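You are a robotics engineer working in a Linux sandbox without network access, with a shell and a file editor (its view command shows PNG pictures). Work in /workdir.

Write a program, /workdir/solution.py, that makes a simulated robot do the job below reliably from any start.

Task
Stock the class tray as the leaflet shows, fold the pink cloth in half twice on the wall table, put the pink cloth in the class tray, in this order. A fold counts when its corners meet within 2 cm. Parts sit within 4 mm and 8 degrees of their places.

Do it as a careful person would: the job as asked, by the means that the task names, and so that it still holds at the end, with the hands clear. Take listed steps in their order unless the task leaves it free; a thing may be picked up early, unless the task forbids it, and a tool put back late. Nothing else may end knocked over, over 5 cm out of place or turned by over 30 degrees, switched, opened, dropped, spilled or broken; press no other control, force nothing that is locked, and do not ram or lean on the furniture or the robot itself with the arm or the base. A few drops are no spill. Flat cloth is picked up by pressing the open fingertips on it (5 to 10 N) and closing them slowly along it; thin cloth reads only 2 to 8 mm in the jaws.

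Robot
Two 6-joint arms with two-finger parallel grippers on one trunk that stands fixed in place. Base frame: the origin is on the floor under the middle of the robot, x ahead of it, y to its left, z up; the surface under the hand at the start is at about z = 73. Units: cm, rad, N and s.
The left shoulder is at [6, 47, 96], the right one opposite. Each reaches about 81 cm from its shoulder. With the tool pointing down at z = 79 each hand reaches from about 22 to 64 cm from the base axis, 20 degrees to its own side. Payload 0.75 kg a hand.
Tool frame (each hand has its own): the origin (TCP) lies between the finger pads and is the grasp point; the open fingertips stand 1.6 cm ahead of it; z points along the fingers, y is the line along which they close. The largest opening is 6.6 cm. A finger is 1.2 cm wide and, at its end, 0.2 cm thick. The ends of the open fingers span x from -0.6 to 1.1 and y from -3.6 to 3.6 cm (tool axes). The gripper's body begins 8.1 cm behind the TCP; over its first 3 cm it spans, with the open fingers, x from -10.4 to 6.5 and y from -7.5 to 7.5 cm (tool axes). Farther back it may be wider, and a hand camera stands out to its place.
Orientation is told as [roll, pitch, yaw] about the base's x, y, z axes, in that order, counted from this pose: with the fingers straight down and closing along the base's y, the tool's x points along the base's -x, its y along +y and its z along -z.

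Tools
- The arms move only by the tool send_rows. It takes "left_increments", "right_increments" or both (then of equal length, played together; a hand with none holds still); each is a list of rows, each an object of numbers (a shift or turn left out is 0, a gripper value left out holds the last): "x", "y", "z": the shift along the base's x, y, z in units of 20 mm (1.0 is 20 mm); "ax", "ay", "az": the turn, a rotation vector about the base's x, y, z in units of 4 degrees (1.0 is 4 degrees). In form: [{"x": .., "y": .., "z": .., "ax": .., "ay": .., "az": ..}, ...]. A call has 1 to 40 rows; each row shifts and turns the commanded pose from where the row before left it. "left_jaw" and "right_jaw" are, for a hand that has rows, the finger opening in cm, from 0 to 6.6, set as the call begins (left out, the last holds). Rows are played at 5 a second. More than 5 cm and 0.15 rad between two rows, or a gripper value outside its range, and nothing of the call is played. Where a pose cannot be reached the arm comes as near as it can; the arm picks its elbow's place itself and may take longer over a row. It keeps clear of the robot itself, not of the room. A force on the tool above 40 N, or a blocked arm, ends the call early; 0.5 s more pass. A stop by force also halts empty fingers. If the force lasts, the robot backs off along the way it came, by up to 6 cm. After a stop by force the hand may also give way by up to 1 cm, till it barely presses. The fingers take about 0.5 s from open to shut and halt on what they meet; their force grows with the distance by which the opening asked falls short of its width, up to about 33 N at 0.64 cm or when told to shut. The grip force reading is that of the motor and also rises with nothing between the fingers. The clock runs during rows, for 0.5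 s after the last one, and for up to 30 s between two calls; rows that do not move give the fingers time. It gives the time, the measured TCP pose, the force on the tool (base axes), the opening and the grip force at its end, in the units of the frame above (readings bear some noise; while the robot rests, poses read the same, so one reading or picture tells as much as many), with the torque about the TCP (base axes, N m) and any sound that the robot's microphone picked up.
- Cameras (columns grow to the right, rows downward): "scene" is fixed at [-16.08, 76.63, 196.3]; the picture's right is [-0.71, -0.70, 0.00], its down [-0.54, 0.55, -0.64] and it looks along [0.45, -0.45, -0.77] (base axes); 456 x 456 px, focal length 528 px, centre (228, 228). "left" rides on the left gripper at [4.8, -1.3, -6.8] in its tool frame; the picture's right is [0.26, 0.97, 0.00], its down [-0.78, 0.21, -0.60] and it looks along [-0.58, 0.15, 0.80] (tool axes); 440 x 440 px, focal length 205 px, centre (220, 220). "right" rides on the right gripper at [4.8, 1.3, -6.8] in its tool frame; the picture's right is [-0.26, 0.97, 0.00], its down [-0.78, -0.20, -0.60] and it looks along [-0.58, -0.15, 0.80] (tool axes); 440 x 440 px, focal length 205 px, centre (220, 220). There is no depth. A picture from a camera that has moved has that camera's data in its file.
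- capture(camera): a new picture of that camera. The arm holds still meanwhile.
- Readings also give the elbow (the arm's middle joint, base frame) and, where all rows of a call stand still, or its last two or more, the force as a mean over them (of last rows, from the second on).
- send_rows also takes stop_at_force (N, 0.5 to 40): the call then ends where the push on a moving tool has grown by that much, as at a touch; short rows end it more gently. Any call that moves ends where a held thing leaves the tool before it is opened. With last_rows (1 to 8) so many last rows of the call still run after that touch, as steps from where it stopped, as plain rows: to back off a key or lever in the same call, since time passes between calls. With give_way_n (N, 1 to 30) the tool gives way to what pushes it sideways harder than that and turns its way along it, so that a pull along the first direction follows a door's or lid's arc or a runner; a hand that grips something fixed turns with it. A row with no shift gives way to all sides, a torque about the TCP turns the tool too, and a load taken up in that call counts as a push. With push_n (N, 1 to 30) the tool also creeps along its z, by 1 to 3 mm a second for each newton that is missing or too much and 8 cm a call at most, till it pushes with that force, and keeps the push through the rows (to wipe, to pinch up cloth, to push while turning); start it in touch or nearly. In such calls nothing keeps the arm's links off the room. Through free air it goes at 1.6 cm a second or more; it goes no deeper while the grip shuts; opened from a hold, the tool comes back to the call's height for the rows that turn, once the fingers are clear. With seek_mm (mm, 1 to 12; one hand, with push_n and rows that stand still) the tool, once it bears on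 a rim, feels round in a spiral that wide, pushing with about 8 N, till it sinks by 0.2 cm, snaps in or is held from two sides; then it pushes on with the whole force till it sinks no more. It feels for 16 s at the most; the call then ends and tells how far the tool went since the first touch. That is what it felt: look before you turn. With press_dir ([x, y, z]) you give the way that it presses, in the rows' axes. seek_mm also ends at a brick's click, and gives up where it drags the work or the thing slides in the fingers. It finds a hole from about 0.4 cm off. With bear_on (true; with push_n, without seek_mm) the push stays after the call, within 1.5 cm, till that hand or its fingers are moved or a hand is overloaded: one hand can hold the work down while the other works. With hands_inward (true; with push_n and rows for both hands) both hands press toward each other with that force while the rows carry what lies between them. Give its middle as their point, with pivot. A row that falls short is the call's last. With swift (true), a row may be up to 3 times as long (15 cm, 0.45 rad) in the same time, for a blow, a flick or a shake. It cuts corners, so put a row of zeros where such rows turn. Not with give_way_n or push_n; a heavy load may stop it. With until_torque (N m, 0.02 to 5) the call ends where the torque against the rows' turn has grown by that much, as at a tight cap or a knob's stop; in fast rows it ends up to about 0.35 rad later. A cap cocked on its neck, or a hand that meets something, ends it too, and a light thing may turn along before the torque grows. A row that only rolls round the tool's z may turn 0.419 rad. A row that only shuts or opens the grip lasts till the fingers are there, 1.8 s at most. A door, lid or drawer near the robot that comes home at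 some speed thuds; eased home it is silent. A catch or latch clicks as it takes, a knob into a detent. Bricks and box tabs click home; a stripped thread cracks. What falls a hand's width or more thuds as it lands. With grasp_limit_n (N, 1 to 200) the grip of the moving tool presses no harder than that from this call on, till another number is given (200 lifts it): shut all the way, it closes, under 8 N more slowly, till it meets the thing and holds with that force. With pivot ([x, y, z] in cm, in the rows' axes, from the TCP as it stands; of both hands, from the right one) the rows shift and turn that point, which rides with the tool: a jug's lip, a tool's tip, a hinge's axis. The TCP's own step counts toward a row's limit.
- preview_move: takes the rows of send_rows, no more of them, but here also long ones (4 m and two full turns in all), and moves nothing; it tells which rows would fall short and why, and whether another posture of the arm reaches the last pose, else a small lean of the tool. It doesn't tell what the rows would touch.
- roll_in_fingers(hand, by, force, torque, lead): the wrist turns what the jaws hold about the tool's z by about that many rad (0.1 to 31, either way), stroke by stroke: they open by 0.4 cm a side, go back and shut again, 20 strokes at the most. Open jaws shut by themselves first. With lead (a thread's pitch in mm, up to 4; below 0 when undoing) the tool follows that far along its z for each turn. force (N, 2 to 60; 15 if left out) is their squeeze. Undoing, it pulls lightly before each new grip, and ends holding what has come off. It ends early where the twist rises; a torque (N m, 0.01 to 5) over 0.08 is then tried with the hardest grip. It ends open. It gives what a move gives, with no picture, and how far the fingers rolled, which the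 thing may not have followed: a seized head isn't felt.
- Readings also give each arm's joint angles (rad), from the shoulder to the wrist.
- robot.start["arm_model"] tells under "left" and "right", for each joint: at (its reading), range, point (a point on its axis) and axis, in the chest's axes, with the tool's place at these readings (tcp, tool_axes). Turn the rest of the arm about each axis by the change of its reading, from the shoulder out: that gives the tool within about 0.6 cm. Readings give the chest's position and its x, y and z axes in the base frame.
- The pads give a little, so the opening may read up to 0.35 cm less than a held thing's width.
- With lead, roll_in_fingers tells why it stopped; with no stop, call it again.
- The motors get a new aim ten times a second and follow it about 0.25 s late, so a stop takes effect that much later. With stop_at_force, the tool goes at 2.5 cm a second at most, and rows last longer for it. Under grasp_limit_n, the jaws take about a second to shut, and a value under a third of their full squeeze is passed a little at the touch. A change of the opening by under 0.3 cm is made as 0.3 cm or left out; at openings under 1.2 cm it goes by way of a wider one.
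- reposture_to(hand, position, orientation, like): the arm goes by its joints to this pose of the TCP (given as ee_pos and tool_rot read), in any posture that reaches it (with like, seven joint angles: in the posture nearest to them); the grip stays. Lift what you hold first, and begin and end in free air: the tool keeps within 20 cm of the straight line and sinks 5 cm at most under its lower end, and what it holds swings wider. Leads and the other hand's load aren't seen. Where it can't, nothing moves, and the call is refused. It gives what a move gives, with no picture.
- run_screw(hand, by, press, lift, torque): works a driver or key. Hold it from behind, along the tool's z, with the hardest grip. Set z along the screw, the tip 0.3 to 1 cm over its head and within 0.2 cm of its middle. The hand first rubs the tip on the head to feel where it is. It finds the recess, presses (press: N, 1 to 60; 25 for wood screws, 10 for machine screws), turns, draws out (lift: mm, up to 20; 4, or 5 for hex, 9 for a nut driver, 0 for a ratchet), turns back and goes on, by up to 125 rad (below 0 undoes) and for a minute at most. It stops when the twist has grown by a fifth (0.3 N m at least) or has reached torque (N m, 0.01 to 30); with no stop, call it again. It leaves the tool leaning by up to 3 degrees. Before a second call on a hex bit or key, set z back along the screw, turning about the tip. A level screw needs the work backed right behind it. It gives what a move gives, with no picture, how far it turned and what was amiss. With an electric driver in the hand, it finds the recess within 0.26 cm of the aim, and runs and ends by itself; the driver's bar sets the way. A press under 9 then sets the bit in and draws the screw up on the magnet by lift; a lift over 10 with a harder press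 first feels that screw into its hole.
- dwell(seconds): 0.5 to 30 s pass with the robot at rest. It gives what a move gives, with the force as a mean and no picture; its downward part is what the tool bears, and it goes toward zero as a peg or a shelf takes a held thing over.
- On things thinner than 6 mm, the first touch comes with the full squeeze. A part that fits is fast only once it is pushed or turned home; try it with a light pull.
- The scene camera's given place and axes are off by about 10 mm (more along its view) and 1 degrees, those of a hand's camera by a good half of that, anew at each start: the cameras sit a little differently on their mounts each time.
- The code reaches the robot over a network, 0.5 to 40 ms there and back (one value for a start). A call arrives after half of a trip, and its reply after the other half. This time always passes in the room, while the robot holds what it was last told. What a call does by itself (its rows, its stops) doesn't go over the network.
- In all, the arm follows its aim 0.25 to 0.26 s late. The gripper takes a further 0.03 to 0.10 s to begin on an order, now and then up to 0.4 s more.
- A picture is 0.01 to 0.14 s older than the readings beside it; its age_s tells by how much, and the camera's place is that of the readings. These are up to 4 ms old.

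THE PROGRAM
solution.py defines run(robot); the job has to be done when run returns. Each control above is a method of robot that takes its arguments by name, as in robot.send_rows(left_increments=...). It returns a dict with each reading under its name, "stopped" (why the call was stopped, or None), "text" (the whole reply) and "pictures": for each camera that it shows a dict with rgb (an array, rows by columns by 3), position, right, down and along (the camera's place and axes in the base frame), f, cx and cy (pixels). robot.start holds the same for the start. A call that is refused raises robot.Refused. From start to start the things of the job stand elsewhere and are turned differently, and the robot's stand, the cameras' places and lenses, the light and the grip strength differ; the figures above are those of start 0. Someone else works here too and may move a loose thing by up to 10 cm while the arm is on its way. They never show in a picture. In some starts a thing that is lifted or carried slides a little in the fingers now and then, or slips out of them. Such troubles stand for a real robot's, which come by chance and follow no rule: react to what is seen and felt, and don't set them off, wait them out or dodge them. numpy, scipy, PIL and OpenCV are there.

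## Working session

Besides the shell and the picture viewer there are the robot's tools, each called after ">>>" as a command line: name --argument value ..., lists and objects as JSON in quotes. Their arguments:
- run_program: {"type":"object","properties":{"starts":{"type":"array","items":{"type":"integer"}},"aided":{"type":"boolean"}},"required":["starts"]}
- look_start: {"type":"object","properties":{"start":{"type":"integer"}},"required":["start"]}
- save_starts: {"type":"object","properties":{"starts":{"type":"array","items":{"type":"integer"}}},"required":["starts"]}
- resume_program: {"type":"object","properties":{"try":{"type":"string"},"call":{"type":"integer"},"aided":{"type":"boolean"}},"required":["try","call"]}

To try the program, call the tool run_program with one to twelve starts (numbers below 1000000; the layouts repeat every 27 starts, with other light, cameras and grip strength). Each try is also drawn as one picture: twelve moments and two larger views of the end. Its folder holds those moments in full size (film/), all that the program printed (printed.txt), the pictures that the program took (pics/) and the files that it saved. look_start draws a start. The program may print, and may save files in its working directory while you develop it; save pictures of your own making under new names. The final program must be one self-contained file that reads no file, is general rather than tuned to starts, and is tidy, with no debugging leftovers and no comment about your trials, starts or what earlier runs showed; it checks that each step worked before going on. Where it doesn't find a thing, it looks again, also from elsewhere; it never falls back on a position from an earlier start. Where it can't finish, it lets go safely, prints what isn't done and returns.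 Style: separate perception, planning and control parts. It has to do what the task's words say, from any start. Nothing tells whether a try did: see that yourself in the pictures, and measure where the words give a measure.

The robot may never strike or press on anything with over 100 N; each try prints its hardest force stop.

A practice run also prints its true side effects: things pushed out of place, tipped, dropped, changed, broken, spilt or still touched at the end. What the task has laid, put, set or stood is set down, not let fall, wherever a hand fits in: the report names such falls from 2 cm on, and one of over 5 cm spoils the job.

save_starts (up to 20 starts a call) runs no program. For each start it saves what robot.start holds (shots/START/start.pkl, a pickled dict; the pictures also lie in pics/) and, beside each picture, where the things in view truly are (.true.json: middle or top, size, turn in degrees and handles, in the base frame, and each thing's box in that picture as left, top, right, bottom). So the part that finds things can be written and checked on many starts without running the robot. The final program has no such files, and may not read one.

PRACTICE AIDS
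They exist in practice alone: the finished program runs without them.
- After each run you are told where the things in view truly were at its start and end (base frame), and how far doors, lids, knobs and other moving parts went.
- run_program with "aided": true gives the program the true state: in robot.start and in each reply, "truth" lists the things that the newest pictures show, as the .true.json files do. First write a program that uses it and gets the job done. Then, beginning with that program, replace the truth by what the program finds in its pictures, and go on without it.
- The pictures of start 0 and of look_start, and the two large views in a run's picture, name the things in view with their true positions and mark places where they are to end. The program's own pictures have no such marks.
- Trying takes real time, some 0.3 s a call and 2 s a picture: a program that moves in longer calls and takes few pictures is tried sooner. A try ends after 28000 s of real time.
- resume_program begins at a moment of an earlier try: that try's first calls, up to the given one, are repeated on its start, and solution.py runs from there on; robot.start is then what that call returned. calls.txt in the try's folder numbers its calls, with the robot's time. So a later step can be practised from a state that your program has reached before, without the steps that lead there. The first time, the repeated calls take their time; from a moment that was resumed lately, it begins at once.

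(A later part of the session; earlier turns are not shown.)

View /workdir/v/m.png

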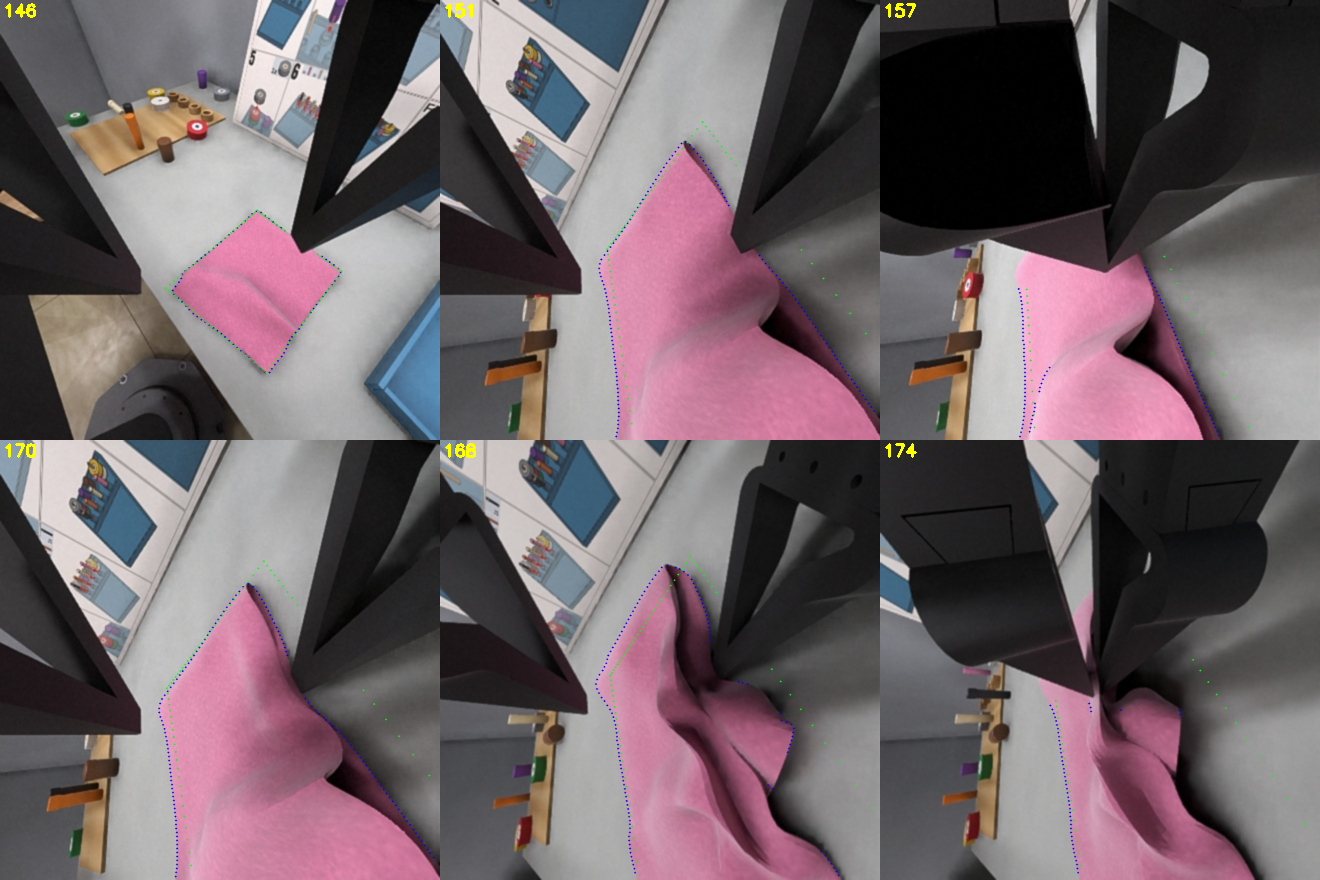

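```bash
cd /workdir && wc -l src/*.py exp/*.py && cat src/a_head.py && cat src/i_fold.py
```

```text
   218 src/a_head.py
   168 src/b_view.py
   137 src/c_cloth.py
   316 src/d_parts.py
   196 src/e_room.py
   246 src/h_plan.py
   140 src/i_fold.py
   240 src/m_arm.py
   168 src/p_job.py
   258 src/q_stock.py
   216 src/r_fold.py
    45 exp/cl.py
    42 exp/cl2.py
    26 exp/collect.py
    13 exp/collect2.py
    61 exp/common.py
    60 exp/dbg.py
    35 exp/f1.py
    59 exp/fold1.py
    89 exp/fold2.py
    62 exp/fold3.py
    24 exp/fold4.py
    58 exp/fold5.py
    53 exp/fold6.py
    59 exp/fold7.py
    57 exp/h.py
    15 exp/j1.py
     7 exp/j2.py
    32 exp/p1.py
    35 exp/p10.py
    18 exp/p11.py
    57 exp/p12.py
    28 exp/p13.py
    30 exp/p14.py
    34 exp/p15.py
    11 exp/p16.py
    10 exp/p17.py
    39 exp/p18.py
    40 exp/p19.py
    20 exp/p2.py
    36 exp/p20.py
    36 exp/p20_good.py
    36 exp/p3.py
    66 exp/p4.py
    30 exp/p5.py
    25 exp/p6.py
    47 exp/p7.py
    27 exp/p8.py
    16 exp/p9.py
     7 exp/s1.py
    14 exp/s2.py
     9 exp/x1.py
  3771 total
"""Stock the class tray as the leaflet shows, fold the pink cloth twice and lay it in the tray.

Units are cm and rad in the robot's base frame. The file has five parts: geometry, perception,
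planning, control and the job itself.
"""
from collections import namedtuple
from contextlib import suppress
from copy import copy
from dataclasses import dataclass, field, replace
from functools import lru_cache
from itertools import product
from math import acos, atan2, ceil, cos, degrees, hypot, pi, radians, sin

import cv2
import numpy as np
from numpy.linalg import norm
from scipy.ndimage import map_coordinates
from scipy.optimize import least_squares, linear_sum_assignment
from scipy.spatial.transform import Rotation

TABLE_Z = 73.0
UP = np.array([0.0, 0.0, 1.0])
PAD = np.array([0.29, 0.0, 0.9])  # the middle of the finger pads in the tool's frame
TIP = np.array([0.29, 0.0, 1.6])  # the point between the fingertips


class Trouble(Exception):
    """A step did not work."""


# ======================================================================================
# Geometry
# ======================================================================================

def rot(vector):
    return cv2.Rodrigues(np.asarray(vector, float))[0]


def rot_vector(matrix):
    return Rotation.from_matrix(matrix).as_rotvec()


def rot_y(angle):
    return np.array([[cos(angle), 0, sin(angle)], [0, 1, 0], [-sin(angle), 0, cos(angle)]])


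def rot_z(angle):
    return np.array([[cos(angle), -sin(angle), 0], [sin(angle), cos(angle), 0], [0, 0, 1]])


def unit(vectors):
    return vectors / np.maximum(norm(vectors, axis=-1, keepdims=True), 1e-9)


def wrap(angle):
    return (angle + pi) % (2 * pi) - pi


def heading(angle):
    return np.array([cos(angle), sin(angle), 0.0])


def bearing(vector):
    return atan2(vector[1], vector[0])


def angle_between(a, b):
    return acos(np.clip(unit(a) @ unit(b), -1, 1))


class Pose:
    """A place p with axes R (columns). `a @ b` chains poses, `a(points)` maps points."""

    def __init__(self, p, R=np.eye(3)):
        self.p, self.R = np.array(p, float), np.array(R, float)

    def __matmul__(self, other):
        return Pose(self(other.p), self.R @ other.R)

    def __call__(self, points):
        return np.asarray(points, float) @ self.R.T + self.p

    def local(self, points):
        return (np.asarray(points, float) - self.p) @ self.R

    def inverse(self):
        return Pose(-self.p @ self.R, self.R.T)

    def shifted(self, shift):
        return Pose(self.p + shift, self.R)

    def turned(self, vector, about=None):
        about = self.p if about is None else about
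        turn = rot(vector)
        return Pose(about + turn @ (self.p - about), turn @ self.R)

    def toward(self, other, share):
        turn = rot(rot_vector(other.R @ self.R.T) * share)
        return Pose(self.p + (other.p - self.p) * share, turn @ self.R)

    def gap(self, other):
        return norm(other.p - self.p), norm(rot_vector(other.R @ self.R.T))


def tool_axes(azimuth, lean=0.0, roll=0.0):
    """Fingers down, leaning outward by `lean` toward `azimuth` and rolled about themselves."""
    return rot_z(azimuth) @ rot_y(pi - lean) @ rot_z(-roll)


class Kinematics:
    """One arm: waist, shoulder, elbow and a three-joint wrist."""

    UPPER_ARM, FOREARM, HAND = (5.955, 30.0), 30.0, 19.97
    LOW = np.array([-3.0, -1.78, 0.06, -3.0, -1.8, -3.0])
    HIGH = np.array([3.0, 1.2, 3.07, 3.0, 2.16, 3.0])

    def __init__(self, side):
        self.sign = 1 if side == "right" else -1
        self.shoulder = np.array([6.0, -47.0 * self.sign, 96.0])

    def joints(self, q):
        """The elbow, the wrist and the tool's pose."""
        upper = rot_z(self.sign * q[0]) @ rot_y(q[1])
        lower = upper @ rot_y(q[2])
        hand = lower @ rot_z(self.sign * q[3]) @ rot_y(q[4]) @ rot_z(self.sign * q[5])
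        elbow = self.shoulder + upper @ [self.UPPER_ARM[0], 0, self.UPPER_ARM[1]]
        wrist = elbow + lower[:, 2] * self.FOREARM
        return elbow, wrist, Pose(wrist + hand[:, 2] * self.HAND, hand)

    def forward(self, q):
        return self.joints(q)[2]

    def wrist_range(self, pose):
        return norm(pose.p - self.HAND * pose.R[:, 2] - self.shoulder)

    def inverse(self, pose, near=None):
        """The elbow-up joint angles of a pose; beyond reach, those of the stretched arm."""
        w = pose.p - self.HAND * pose.R[:, 2] - self.shoulder
        upper, bend = hypot(*self.UPPER_ARM), atan2(*self.UPPER_ARM)
        span = np.clip(norm(w), 5.0, upper + self.FOREARM - 1e-3)
        inner = acos((upper ** 2 + span ** 2 - self.FOREARM ** 2) / (2 * upper * span))
        q1 = atan2(hypot(w[0], w[1]), w[2]) - inner - bend
        q2 = acos((span ** 2 - upper ** 2 - self.FOREARM ** 2) / (2 * upper * self.FOREARM)) + bend
        m = (rot_z(bearing(w)) @ rot_y(q1 + q2)).T @ pose.R
        q3, q4, q5 = atan2(m[1, 2], m[0, 2]), acos(np.clip(m[2, 2], -1, 1)), atan2(m[2, 1], -m[2, 0])
        signs = np.array([self.sign, 1, 1, self.sign, 1, self.sign])
        both = signs * wrap(np.array([[bearing(w), q1, q2, q3, q4, q5],
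                                      [bearing(w), q1, q2, q3 + pi, -q4, q5 + pi]]))
        if near is None:
            return both[0]
        return both[np.argmin(norm(both - near, axis=1))]

    def nudge(self, q, point, target, joints):
        """Small turns of three joints that bring a point of the tool to a target; if these can't, the first three."""
        here, turns = self.forward(q)(point), np.zeros(6)
        levers = np.array([(self.forward(q + 1e-4 * joint)(point) - here) / 1e-4 for joint in np.eye(6)])
        if np.linalg.svd(levers[joints])[1][-1] < 6:
            joints = [0, 1, 2]
        for _ in range(2):
            turns[joints] += np.linalg.lstsq(levers[joints].T, target - self.forward(q + turns)(point), rcond=0.03)[0]
        return turns

    def reaches(self, pose, spare=1.0):
        q = self.inverse(pose)
        within = (q > self.LOW).all() and (q < self.HIGH).all()
        return within and self.wrist_range(pose) < hypot(*self.UPPER_ARM) + self.FOREARM - spare

    def weight_torques(self, q):
        """Rough torques (N m) of the arm's own weight about the shoulder and the elbow."""
        elbow, wrist, tool = self.joints(q)
        out = heading(self.sign * q[0])
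        masses = ((0.7 * elbow + 0.3 * self.shoulder, 0.8), (0.35 * elbow + 0.65 * wrist, 0.73),
                  (0.55 * wrist + 0.45 * tool.p, 0.72))
        return np.array([sum(0.0981 * m * (p - joint) @ out for p, m in masses[first:])
                         for first, joint in enumerate((self.shoulder, elbow))])


class Box:
    def __init__(self, pose, low, high):
        self.pose = Pose(pose((np.array(low) + high) / 2), pose.R)
        self.half = (np.array(high) - low) / 2
        self.centre, self.size = self.pose.p, norm(self.half)

    def distance(self, points):
        beyond = abs(self.pose.local(points)) - self.half
        return norm(np.maximum(beyond, 0), axis=-1) + np.minimum(beyond.max(-1), 0)


class Cylinder:
    def __init__(self, base, axis, radius, low, high, bore=-9.0):
        self.centre, self.axis, self.half = base + axis * (low + high) / 2, axis, (high - low) / 2
        self.radius, self.bore, self.size = radius, bore, hypot(radius, self.half)

    def distance(self, points):
        offsets = points - self.centre
        along = offsets @ self.axis
        off_axis = np.sqrt(np.maximum((offsets ** 2).sum(-1) - along ** 2, 0))
        side, end = np.maximum(off_axis - self.radius, self.bore - off_axis), abs(along) - self.half
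        return np.hypot(np.maximum(side, 0), np.maximum(end, 0)) + np.minimum(np.maximum(side, end), 0)


def circle(count):
    angles = np.arange(count) * 2 * pi / count
    return np.c_[np.cos(angles), np.sin(angles), np.zeros(count)]


def across(axis):
    """Two directions square to the axis and to each other."""
    first = unit(np.cross(axis, [1, 0, 0] if abs(axis[0]) < 0.7 else [0, 1, 0]))
    return np.array([first, np.cross(axis, first)])


def inset(points, corners):
    """How far points lie inside the anticlockwise corners."""
    inward = np.cross(UP, unit(np.roll(corners, -1, 0) - corners))
    return ((points[:, None] - corners) * inward).sum(2).min(1)


# ======================================================================================
# Planning: the cloth
# ======================================================================================

AHEAD, LEFT = np.eye(3)[:2]
PINCH_INSET, PINCH_OPENING = 2.2, 4.4  # how far inside its edge the cloth is pinched, and how much goes into the jaws
OVERHANG, CREASE_Y = 2.7, 4.0
CREASE_TILT, EDGE_TILT, SCOOP_TILT = 40, 50, 55


def tip_pose(kinematics, point, axes, toward=None, tip=TIP):
    """The fingertips at a point, leaning as far as the arm needs: toward the given way, else away from the shoulder."""
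    toward = heading(bearing(point - kinematics.shoulder)) if toward is None else toward
    for lean in np.radians(np.arange(70)):
        leaning = rot(np.cross(toward, UP) * lean) @ axes
        pose = Pose(point - leaning @ tip, leaning)
        if kinematics.wrist_range(pose) < 59.0 and kinematics.inverse(pose)[1] < 1.17:
            break
    return pose


def keyed(keys, count):
    """So many steps along straight lines through the keys, the first key left out."""
    shares = np.linspace(0, len(keys) - 1, count + 1)[1:]
    return np.array([np.interp(shares, np.arange(len(keys)), column) for column in np.transpose(keys)]).T


def eased(count):
    return (1 - np.cos(np.linspace(0, pi, count))) / 2


def plan_slide(kinematics, room, near_edge):
    """For each hand, where to press on the cloth and how to slide it, so that its near edge comes to this x."""
    slides = []
    for arm, near, far in zip(kinematics, room.cloth[[3, 0]], room.cloth[[2, 1]]):
        shift, inward = (near_edge - near[0]) * AHEAD, 3.0 * arm.sign * LEFT
        leading, trailing = (far, near) if near_edge > room.cloth[[3, 0], 0].mean() else (near, far)
        for back in np.arange(3.5, 12):
            point = leading + back * unit(trailing - leading) + inward
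            farthest = point + np.maximum(shift, 0)
            ends = [tip_pose(arm, farthest, rot_y(-lean) @ tool_axes(bearing(farthest - arm.shoulder))) for lean in np.radians([0, 10, 20])]
            ends = [end for end in ends if clearance(end, 0.0, room.fixtures()) > 1.5]
            if ends and ends[0].R[2, 2] < -0.85:
                break
        slides.append((ends[0].shifted(point - farthest), shift - 0.2 * inward))
    return slides


def plan_pinches(kinematics, corners):
    """Both hands on the line that halves the cloth, closing across it, their cameras to the right."""
    ends = (corners[2] + corners[3]) / 2, (corners[0] + corners[1]) / 2
    along = unit(ends[1] - ends[0])
    return [tip_pose(arm, end + PINCH_INSET * inward, tool_axes(bearing(-along)), inward)
            for arm, end, inward in zip(kinematics, ends, (along, -along))]


def crease_pose(kinematics, point, tilt):
    """The right hand on the crease, its fingers slanting to the left."""
    return tip_pose(kinematics, point, rot(AHEAD * radians(tilt)) @ tool_axes(0))


def corner_pose(kinematics, point, tilt, roll=0.0, opening=0.0):
    """The left hand with its fingers slanting to the right, the lower fingertip at the point."""
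    axes = tool_axes(radians(-83), radians(tilt), radians(90 + roll))
    return tip_pose(kinematics, point, axes, tip=TIP + [0, opening / 2, 0])


def plan_first_fold(kinematics, pinches, hang, table_front):
    """Three pairs of paths: lift the cloth until it hangs double, turn it by a quarter, and lay it down to the right.

    The strip then runs away from the robot, and its near end sticks out over the table's edge.
    """
    tips = [pinch(TIP) for pinch in pinches]
    middle, span, sweep = np.mean(tips, 0), norm(tips[0] - tips[1]) / 2 - 0.25, 6 + (hang - 2.9) / 0.8
    end = np.array([table_front - OVERHANG + PINCH_INSET + span, CREASE_Y, CLOTH_Z])
    lifted, top = middle + (hang + 3) * UP, end + sweep * LEFT + (hang + 2) * UP

    def poses(centre, turned, laid):
        half = span * heading((1 - turned) * bearing(tips[0] - tips[1]))
        axes = [pinch.toward(Pose(pinch.p, last), turned).R for pinch, last in zip(pinches, (tool_axes(0, radians(33)), tool_axes(0)))]
        return (tip_pose(kinematics[0], centre + half, axes[0]),
                tip_pose(kinematics[1], centre - half, rot(AHEAD * radians(CREASE_TILT) * laid) @ axes[1]))

    stages = ([poses(middle + z * UP, 0, 0) for z in np.linspace(6, hang + 3, 8)],
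              [poses(lifted + s * (top - lifted), s, 0) for s in np.r_[eased(28), np.ones(5)]],
              [poses(end + (1 - s) * sweep * LEFT + np.interp(s * sweep, [0, 6, sweep], [hang + 0.8, hang - 1.6, 1.3]) * UP, 1, s)
               for s in np.linspace(0, 1, 25)])
    return [list(zip(*stage)) for stage in stages]


class SecondFold:
    """Paths for two hands that hold the strip's near corners.

    They lift the strip until it hangs, lay its free half down while moving ahead, and come back over it.
    A key is the place of the left fingertips, their tilt and roll, and the angle by which the held end droops.
    """

    def __init__(self, kinematics, tips, length, stagger):
        self.kinematics, self.start, self.length = kinematics, tips[0], length
        self.span, self.stagger = tips[0][1] - tips[1][1] - 0.3, stagger

    def paths(self, keys, count, yaw=0.0):
        pairs = []
        for *point, tilt, roll, droop in keyed(keys, count):
            apart = rot_z(yaw) @ rot_y(radians(droop)) @ [self.stagger, -self.span, 0]
            left = corner_pose(self.kinematics[0], np.array(point), tilt, roll)
            pairs.append((left.turned(yaw * UP, left(TIP)), crease_pose(self.kinematics[1], point + apart, CREASE_TILT)))
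        return list(zip(*pairs))

    def hang_and_lay(self, end):
        """Two pairs of paths that leave the free end at about this place, the hands above the line of the fold."""
        length = self.length
        top = (*(end + [-6, 0, length + 1.5]), 45, 60, 90)
        lift = [(*self.start, EDGE_TILT, 0, 0), (*(self.start + [2, 0, 11]), 45, 45, 60), (*(self.start + [5, 0, 23]), 45, 60, 85), top, top]
        lay = [(-5.5, length, 60), (0, length - 2.5, 65), (6, length - 7, 70), (12, length - 12, 80), (17, length - 17, 90)]
        return self.paths(lift, 40), self.paths([top] + [(*(end + [x, 0, z]), 42, roll, 90) for x, z, roll in lay], 30)

    def close(self, here, goal, yaw):
        """Over an arc down to the goal."""
        radius = self.length / 2 - 1.5
        arc = [(*(goal + radius * ((1 - cos(a)) * heading(yaw) + sin(a) * UP)), 45, degrees(a), degrees(a)) for a in np.radians([66, 44, 22])]
        return self.paths([(*here, 42, 90, 90), *arc, (*goal, EDGE_TILT, 0, 0)], 24, yaw)


def scooping_pose(kinematics, point, yaw, tilt, opening=0.0):
    """The right hand with its fingers slanting to the left, the lower fingertip at the point."""
    axes = rot(heading(yaw) * radians(tilt)) @ tool_axes(yaw)
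    return tip_pose(kinematics, point, axes, tip=TIP - [0, opening / 2, 0])


def plan_stowing(kinematics, room, spine):
    """The path on which the right hand draws the packet by its spine over the tray's rim and lays it down."""
    tray = room.tray
    yaw = wrap(2 * bearing(tray.pose.R[:, 0])) / 2
    middle, left = tray.pose([tray.COMPARTMENT, 0, 0]), heading(yaw + pi / 2)
    outside = min((spine - middle) @ left - 1, tray.WIDTH + 6)
    points = [spine + 5.5 * UP - left] + [middle + v * left + z * UP for v, z in ((outside, 6), (4, 6), (-5.5, 5.5), (-5.0, 1.7))]
    return [scooping_pose(kinematics, point, yaw, 45) for point in points]
```

```bash
cd /workdir && cat src/r_fold.py && cat exp/dbg.py exp/s2.py
```

```text
# ======================================================================================
# The job: the cloth
# ======================================================================================

STRIP_LOOKS = [(17, 22, 92, 0, 5, 0), (6, 22, 90, 0, 0, 0)]


class Folder:
    """Shifts the cloth, folds it twice and lays it in the tray."""

    def __init__(self, station):
        self.station, self.room = station, station.room
        self.left, self.right = self.arms = station.arms
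        self.kinematics = [arm.kinematics for arm in self.arms]
        self.size = cloth_size(self.room.cloth)
        self.hang = (self.size[0] - PINCH_OPENING) / 2 + 0.3

    def touch_down(self, poses, opening, force):
        """Bring both hands down on the cloth until they press on it."""
        for arm, pose in zip(self.arms, poses):
            self.station.travel(arm, pose.shifted(-7 * arm.kinematics.sign * LEFT), jaw=opening)
        glide(self.arms, [pose.shifted(3 * UP) for pose in poses], 2.5)
        glide(self.arms, [pose.shifted(0.4 * UP) for pose in poses], 1.0)
        press({arm: [{}] * 4 for arm in self.arms}, force)

    def lift_off(self, height):
        glide(self.arms, [arm.pose.shifted(height * UP) for arm in self.arms], 1.0)

    def slide(self, near_edge):
        poses, shifts = zip(*plan_slide(self.kinematics, self.room, near_edge))
        self.touch_down(poses, 0.0, 4)
        say('  pressed', [(a.pose.p - p.p, a.force[2].item()) for a, p in zip(self.arms, poses)], shifts)  #D
        press({arm: [dict(zip("xyz", (shift / ROW_SHIFT / 8).tolist()))] * 8 + [{}] for arm, shift in zip(self.arms, shifts)}, 4)
        say('  slid', [(a.pose.p - p.p, a.force[2].item()) for a, p in zip(self.arms, poses)])  #D
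        self.lift_off(4)
        self.station.look_for_cloth()

    def clear_front_strip(self):
        """Slide the open cloth back until a spool has room in front of it."""
        for _ in range(3):
            say('strip', *bare_spot(self.room), tcloth())  #D
            if bare_spot(self.room)[1] > 5.8:
                return
            self.slide(self.room.low[0] + 6.8)

    def draw_near(self):
        """Slide the open cloth forward where the hands could not pinch it with upright fingers."""
        self.station.look_for_cloth()
        for _ in range(2):
            leaning = any(pose.R[2, 2] > -0.997 for pose in plan_pinches(self.kinematics, self.room.cloth))
            if leaning and self.room.cloth[[0, 3], 0].mean() > self.room.low[0] + 2:
                self.slide(self.room.low[0] + 0.7)

    @staticmethod
    def holds_cloth(arm):
        return 0.05 < arm.width < 1.0

    def pinch(self):
        """Pinch up both ends of the line that halves the cloth; gives the hands' poses there."""
        for _ in range(4):
            self.draw_near()
            poses = plan_pinches(self.kinematics, self.room.cloth)
            c0 = own()  #D
            self.touch_down(poses, PINCH_OPENING, 10)
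            level_fingertips(self.arms, 10)
            press({arm: [{}] * 10 for arm in self.arms}, 10, jaw=0.0, grasp_limit_n=7.5)
            play({arm: [{}] * 3 for arm in self.arms}, 0.0, grasp_limit_n=200)
            say('  grab', [(a.pose.p - p.p, a.width, round(degrees(acos(-p.R[2, 2])))) for a, p in zip(self.arms, poses)])  #D
            self.right.look(); say('P pinch', PINCH_OPENING, None if c0 is None else (own() - c0)[[0, 3, 1, 2], 0])  #D
            self.lift_off(3)
            glide(self.arms, [pose.shifted(5 * UP) for pose in poses], 1.0)
            say('  lifted', [a.width for a in self.arms])  #D
            if all(map(self.holds_cloth, self.arms)):
                return poses
            say('TROUBLE pinch')  #D
            glide(self.arms, [pose.shifted(1.0 * UP) for pose in poses], 1.0)
            play({arm: [{}] * 4 for arm in self.arms}, 6.6)
            self.lift_off(6)
        raise Trouble("the cloth could not be pinched up")

    def lead(self, paths):
        done = move_together(self.arms, paths)
        say('  led', [(a.pose.p - p[-1].p, a.width) for a, p in zip(self.arms, paths)])  #D
        if not done or not all(map(self.holds_cloth, self.arms)):
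            raise Trouble("the cloth slipped out of the fingers")

    @staticmethod
    def withdraw(arm, opening, shift):
        """Open the fingers and draw them out of the cloth."""
        arm.jaws(opening, 3)
        arm.move(arm.pose.shifted(shift), step=1.0)
        arm.move(arm.pose.shifted(8 * UP), step=2.0)

    def first_fold(self):
        """Halve the cloth; the right hand keeps its hold. Gives the strip's corners."""
        front = self.room.low[0]
        for paths in plan_first_fold(self.kinematics, self.pinch(), self.hang, front):
            self.lead(paths)
        self.withdraw(self.left, 2.5, -3 * self.left.pose.R[:, 2])
        views = []
        for place in STRIP_LOOKS:
            self.station.go(self.left, look_pose(self.left, front + place[0], *place[1:]), jaw=6.6)
            views.append(self.left.look())
            corners = find_cloth(views)
            dbgcloth('strip', corners)  #D
        return corners

    def take_open_corner(self, corners):
        """Reach under the open corner where it sticks out over the table's edge, and grip both layers."""
        arm = self.left
        edge = np.array([self.room.low[0], corners[3, 1], TABLE_Z])
        ways = [corner_pose(arm.kinematics, edge + place, 43, 0, 6.0) for place in
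                ([-2, 6, 6], [-2.4, 4, 1], [-2.3, 2.5, -2.2], [-1.8, -0.3, -2.4], [-1.8, -1.6, -2.4])]
        self.station.go(arm, ways[0], jaw=6.0)
        arm.move(*ways[:3], step=1.2)
        shot('low', arm, edge, ways[2])  #D
        arm.move(*ways[3:], step=0.8)
        shot('under', arm, edge, ways[4])  #D
        arm.move(corner_pose(arm.kinematics, edge + [-1.6, -1.9, -0.6], 46, 0, 6.0),
                 corner_pose(arm.kinematics, edge + [-1.3, -2.3, 0.4], EDGE_TILT, 0, 6.0),
                 corner_pose(arm.kinematics, edge + [-0.7, -2.6, 0.4], EDGE_TILT, 0, 6.0), step=0.5)
        shot('raised', arm, edge)  #D
        for opening, rise in ((3.6, 0.5), (1.6, 0.8), (0.0, 1.0)):
            arm.move(corner_pose(arm.kinematics, edge + [-0.7, -2.6, rise], EDGE_TILT, 0, opening), step=1.0, jaw=opening)
        arm.jaws(0.0, 3)
        shot('shut', arm, edge)  #D
        if not self.holds_cloth(arm):
            raise Trouble("the left hand could not take the cloth's corners")

    def second_fold(self, strip):
        """Gives the middle of the packet."""
        self.take_open_corner(strip)
        tips = [arm.pose(TIP) for arm in self.arms]
        grip = tips[0] - [strip[2, 0] - self.size[1] + 0.4, strip[3, 1] - 0.5, 0]
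        plan = SecondFold(self.kinematics, tips, self.size[1] - grip[0], PINCH_INSET + 0.6 - grip[0])
        corner, yaw = np.array([self.room.low[0] + 5, 9, TABLE_Z]), 0.0
        say('  grip', grip, plan.span, plan.stagger, plan.length)  #D
        for paths in plan.hang_and_lay(corner + [0, grip[1], 0]):
            self.lead(paths)
            shot('led', self.left, corner)  #D
        seen = find_cloth([self.left.look()], corner + [3, -4, 0], 10.0)
        dbgcloth('free end', seen)  #D
        if norm(seen[3] - corner) < 8:
            corner, yaw = seen[3], bearing(seen[3] - self.left.pose(TIP) + [0, grip[1], 0]) - pi
        say('  yaw', degrees(wrap(yaw)))  #D
        self.lead(plan.close(self.left.pose(TIP), corner + rot_z(yaw) @ [grip[0], grip[1], 1.5], wrap(yaw)))
        shot('closed', self.left, corner)  #D
        self.withdraw(self.right, 2.5, [0, -3.5, 1.0])
        self.station.go(self.right, self.right.pose.shifted(-12 * LEFT))
        shot('right off', self.left, corner)  #D
        self.withdraw(self.left, 1.5, [0, 4.0, 0.8])
        shot('done', self.left, corner)  #D
        return corner + [self.size[1] / 4, -self.size[0] / 4, 0]

    def find_packet(self, near):
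        """The corners of the twice folded cloth, which should lie near this point."""
        views = []
        for pose in looks_round(self.right.kinematics, self.room, near):
            self.station.travel(self.right, pose, jaw=6.6)
            views.append(self.right.look())
            corners = find_cloth(views)
            dbgcloth('packet', corners)  #D
            if len(views) > 1 and not np.isnan(corners).any():
                return corners
        raise Trouble("the folded cloth is nowhere to be seen")

    def fold(self):
        """Gives the corners of the packet."""
        corners = self.find_packet(self.second_fold(self.first_fold()))
        say('packet size', cloth_size(corners) - self.size[::-1] / 2)  #D
        if abs(cloth_size(corners) - self.size[::-1] / 2).max() > 2.5:
            raise Trouble("the second fold did not come out even")
        return corners

    def close_on_spine(self, point, yaw, tilt, openings):
        """Work the upper finger while the lower one stays where it is."""
        for opening in openings:
            self.right.move(scooping_pose(self.right.kinematics, point, yaw, tilt, opening), step=1.0, jaw=opening)

    def scoop(self, corners):
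        """Slip a finger under the packet's spine and grip it; gives the place of the grip."""
        arm, yaw = self.right, bearing(corners[1] - corners[0])
        spine, inward = (corners[0] + corners[1]) / 2, heading(yaw + pi / 2)
        before, under = (scooping_pose(arm.kinematics, spine + v * inward, yaw, SCOOP_TILT, 6.6) for v in (-1.5, 2.2))
        self.station.travel(arm, before, jaw=6.6)
        arm.move(before.shifted(2.5 * UP), step=2.0)
        arm.move(before, step=1.0)
        say('  low', arm.pose.p - before.p, arm.force)  #D
        arm.move(under, step=0.6)
        say('  under', arm.pose.p - under.p, arm.force); arm.look(); dbgcloth('under', corners)  #D
        grip = spine + 2.2 * inward + 0.5 * UP
        for opening, rise in ((4.5, 0.35), (2.5, 0.85), (1.2, 1.2), (0.0, 1.2)):
            self.close_on_spine(grip + rise * UP, yaw, SCOOP_TILT, [opening])
        arm.jaws(0.0, 3)
        say('  spine', arm.width); arm.look(); dbgcloth('shut', corners)  #D
        return grip

    def stow(self, corners):
        arm, tray = self.right, self.room.tray
        for _ in range(3):
            grip = self.scoop(corners)
            if arm.width > 0.05:
                break
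            self.withdraw(arm, 3.0, [0, -3.5, 0.5])
            corners = self.find_packet(grip + 6 * LEFT)
        path = plan_stowing(arm.kinematics, self.room, grip)
        if not arm.move(*path, step=1.2) or arm.width < 0.05:
            raise Trouble("the cloth slipped out of the fingers")
        arm.look(); dbgcloth('in tray', corners)  #D
        yaw = wrap(2 * bearing(tray.pose.R[:, 0])) / 2
        self.close_on_spine(path[-1](TIP), yaw, 45, (1.5, 3.0))
        arm.move(arm.pose.shifted(2.5 * UP - 3.5 * heading(yaw + pi / 2)), step=1.0)
        corners = self.find_packet(tray.pose([tray.COMPARTMENT, 0, 0]))
        say('stowed', tray.pose.local(corners)[:, :2].ravel())  #D


import pickle,os,time
np.set_printoptions(precision=2,suppress=True,linewidth=170)
OUT=open('out.txt','w');G={}
def say(*a): print(*[f'{x:.2f}' if isinstance(x,float) else x for x in a],file=OUT,flush=True)
class Rec:
    def __init__(s,robot): s.r=robot; s.start=robot.start; s.Refused=robot.Refused; s.truth=robot.start.get('truth'); s.n=0; G['r']=s; s.t=0
    def __getattr__(s,name):
        def call(**k):
            if s.n>G.get('limit',900): raise RuntimeError('call limit')
            r=getattr(s.r,name)(**k); s.n+=1
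            if name=='capture': s.truth=r.get('truth')
            else:
                s.t=r.get('t',s.t)
                if r.get('stopped'): say('STOP',s.n,r['stopped'][:200])
            return r
        return call
_look=Arm.look
def look(s):
    G['v']=v=_look(s);G['im']=None;return v
Arm.look=look
def canvas():
    if G.get('im') is None: G['im']=cv2.resize(np.clip(G['v'].rgb,0,255).astype(np.uint8)[...,::-1],None,fx=2,fy=2,interpolation=cv2.INTER_CUBIC)
    return G['im']
def dots(pts,col):
    v=G['v'];u=v.project(pts);im=canvas()
    for p in u[v.sees(u)]: cv2.circle(im,tuple(np.round((p*2+.5)*4).astype(int).tolist()),5,col,-1,cv2.LINE_AA,2)
    cv2.imwrite(f"d{G['r'].n:04d}.jpg",im[::-1,::-1],[cv2.IMWRITE_JPEG_QUALITY,92])
def truth(name): return [t for t in G['r'].truth or [] if name in t['name']]
def dbg(arm,tag,part,*more):
    v=G['v'];G['part']=part
    pickle.dump(dict(rgb=v.rgb.astype(np.float16),cam=(v.camera.p,v.camera.R),tool=(v.tool.p,v.tool.R),free=v.free,f=v.f,part=part and (part.colour,part.centre,part.axis),tag=tag,truth=G['r'].truth),open(f"v{G['r'].n:04d}.pkl",'wb'))
    if part is None: return dots(np.array([[0,0,300.]]),(0,0,0))
    dots(part_outline(part,v.camera.p)[0],(0,255,0))
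    t=G['t']=min(truth(part.kind.name),key=lambda t:norm(t['centre']-part.centre),default=None)
    say(' ',G['r'].n,tag,part.centre,f'fit {part.fit:.2f}',*more,*(('t-e',t['centre']-part.centre,t['tilt']) if t else ()))
def dbgtray(arm,tray):
    dots(tray.pose(tray.edges(tray.pose.local(G['v'].camera.p),G['room'].stocked)[0]),(0,0,255))
    T=[t for t in truth('class tray') if 'centre' in t]
    if T and G.get('t'):
        P=Pose([*T[0]['centre'][:2],73],rot_z(radians(T[0]['yaw']+90)))
        say('    REL',G['part'].kind.name,P.local(G['t']['centre'])-tray.pose.local(G['part'].centre),T[0]['centre'][:2],T[0]['yaw'],f'{tray.fit:.2f}')
def desc(m):
    if m.pose is None: return 'NONE'
    z=m.pose.R[:,2];return f"cost {m.cost:.1f} lean {degrees(acos(-z[2])):.0f} az {degrees(bearing(z)):.0f} open {m.opening:.1f}"
def run(robot):
    robot=Rec(robot);t0=time.time()
    try: go(robot)
    except Exception:
        import traceback;say(traceback.format_exc()[-700:])
    say('end',robot.n,robot.t,time.time()-t0,time.process_time())
def own():
    t=truth('cloth');return np.array(t[0]['own_corners']) if t else None
def fm(c): return ' | '.join(' '.join(f'{v:.1f}' for v in p) for p in c)+f" spread {norm(c[:,None]-c,axis=2).max():.1f}"
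def tcloth(): return None if own() is None else fm(own())
def dbgcloth(tag,c):
    ok=~np.isnan(c).any(1);dots(np.vstack([edge_points([G['v']])[0],[[0,0,300.]]]),(255,0,0))
    if ok.sum()>1: dots(np.vstack([np.linspace(a,b,30) for a,b in zip(c[ok],np.roll(c[ok],1,0))]),(0,255,0))
    say(' ',G['r'].n,tag,c[:,:2].ravel(),'T',tcloth())
def shot(tag,arm,O,goal=None):
    arm.look();dbg(None,tag,None);c=own();say('P',G['r'].n,tag,'' if c is None else fm(c-O),arm.width,'tip',arm.pose(TIP)-O,*(('miss',arm.pose.p-goal.p) if goal else ()))
def go(robot):
    no=int(os.getcwd().split('start')[-1])
    st=Station(robot);st.get_to_know_room();G['room']=r=st.room
    say('room',robot.n,r.low,r.tray and r.tray.fit,len(r.parts),np.degrees(st.left.offsets),np.degrees(st.right.offsets))
    globals()['PINCH_OPENING']=4.4 if no%2 else 3.2
    S=Stocker(st);F=Folder(st);P=leaflet_parts()
    F.clear_front_strip()
    if no<270:
        for p in P:
            try: S.stock(p);say('DONE',p,robot.n,robot.t,tcloth())
            except Trouble as t: say('FAILED',p,t);return
    c=F.fold();say('DONE fold',robot.n)
    F.stow(c);say('DONE stow',robot.n)
    st.let_go()
```

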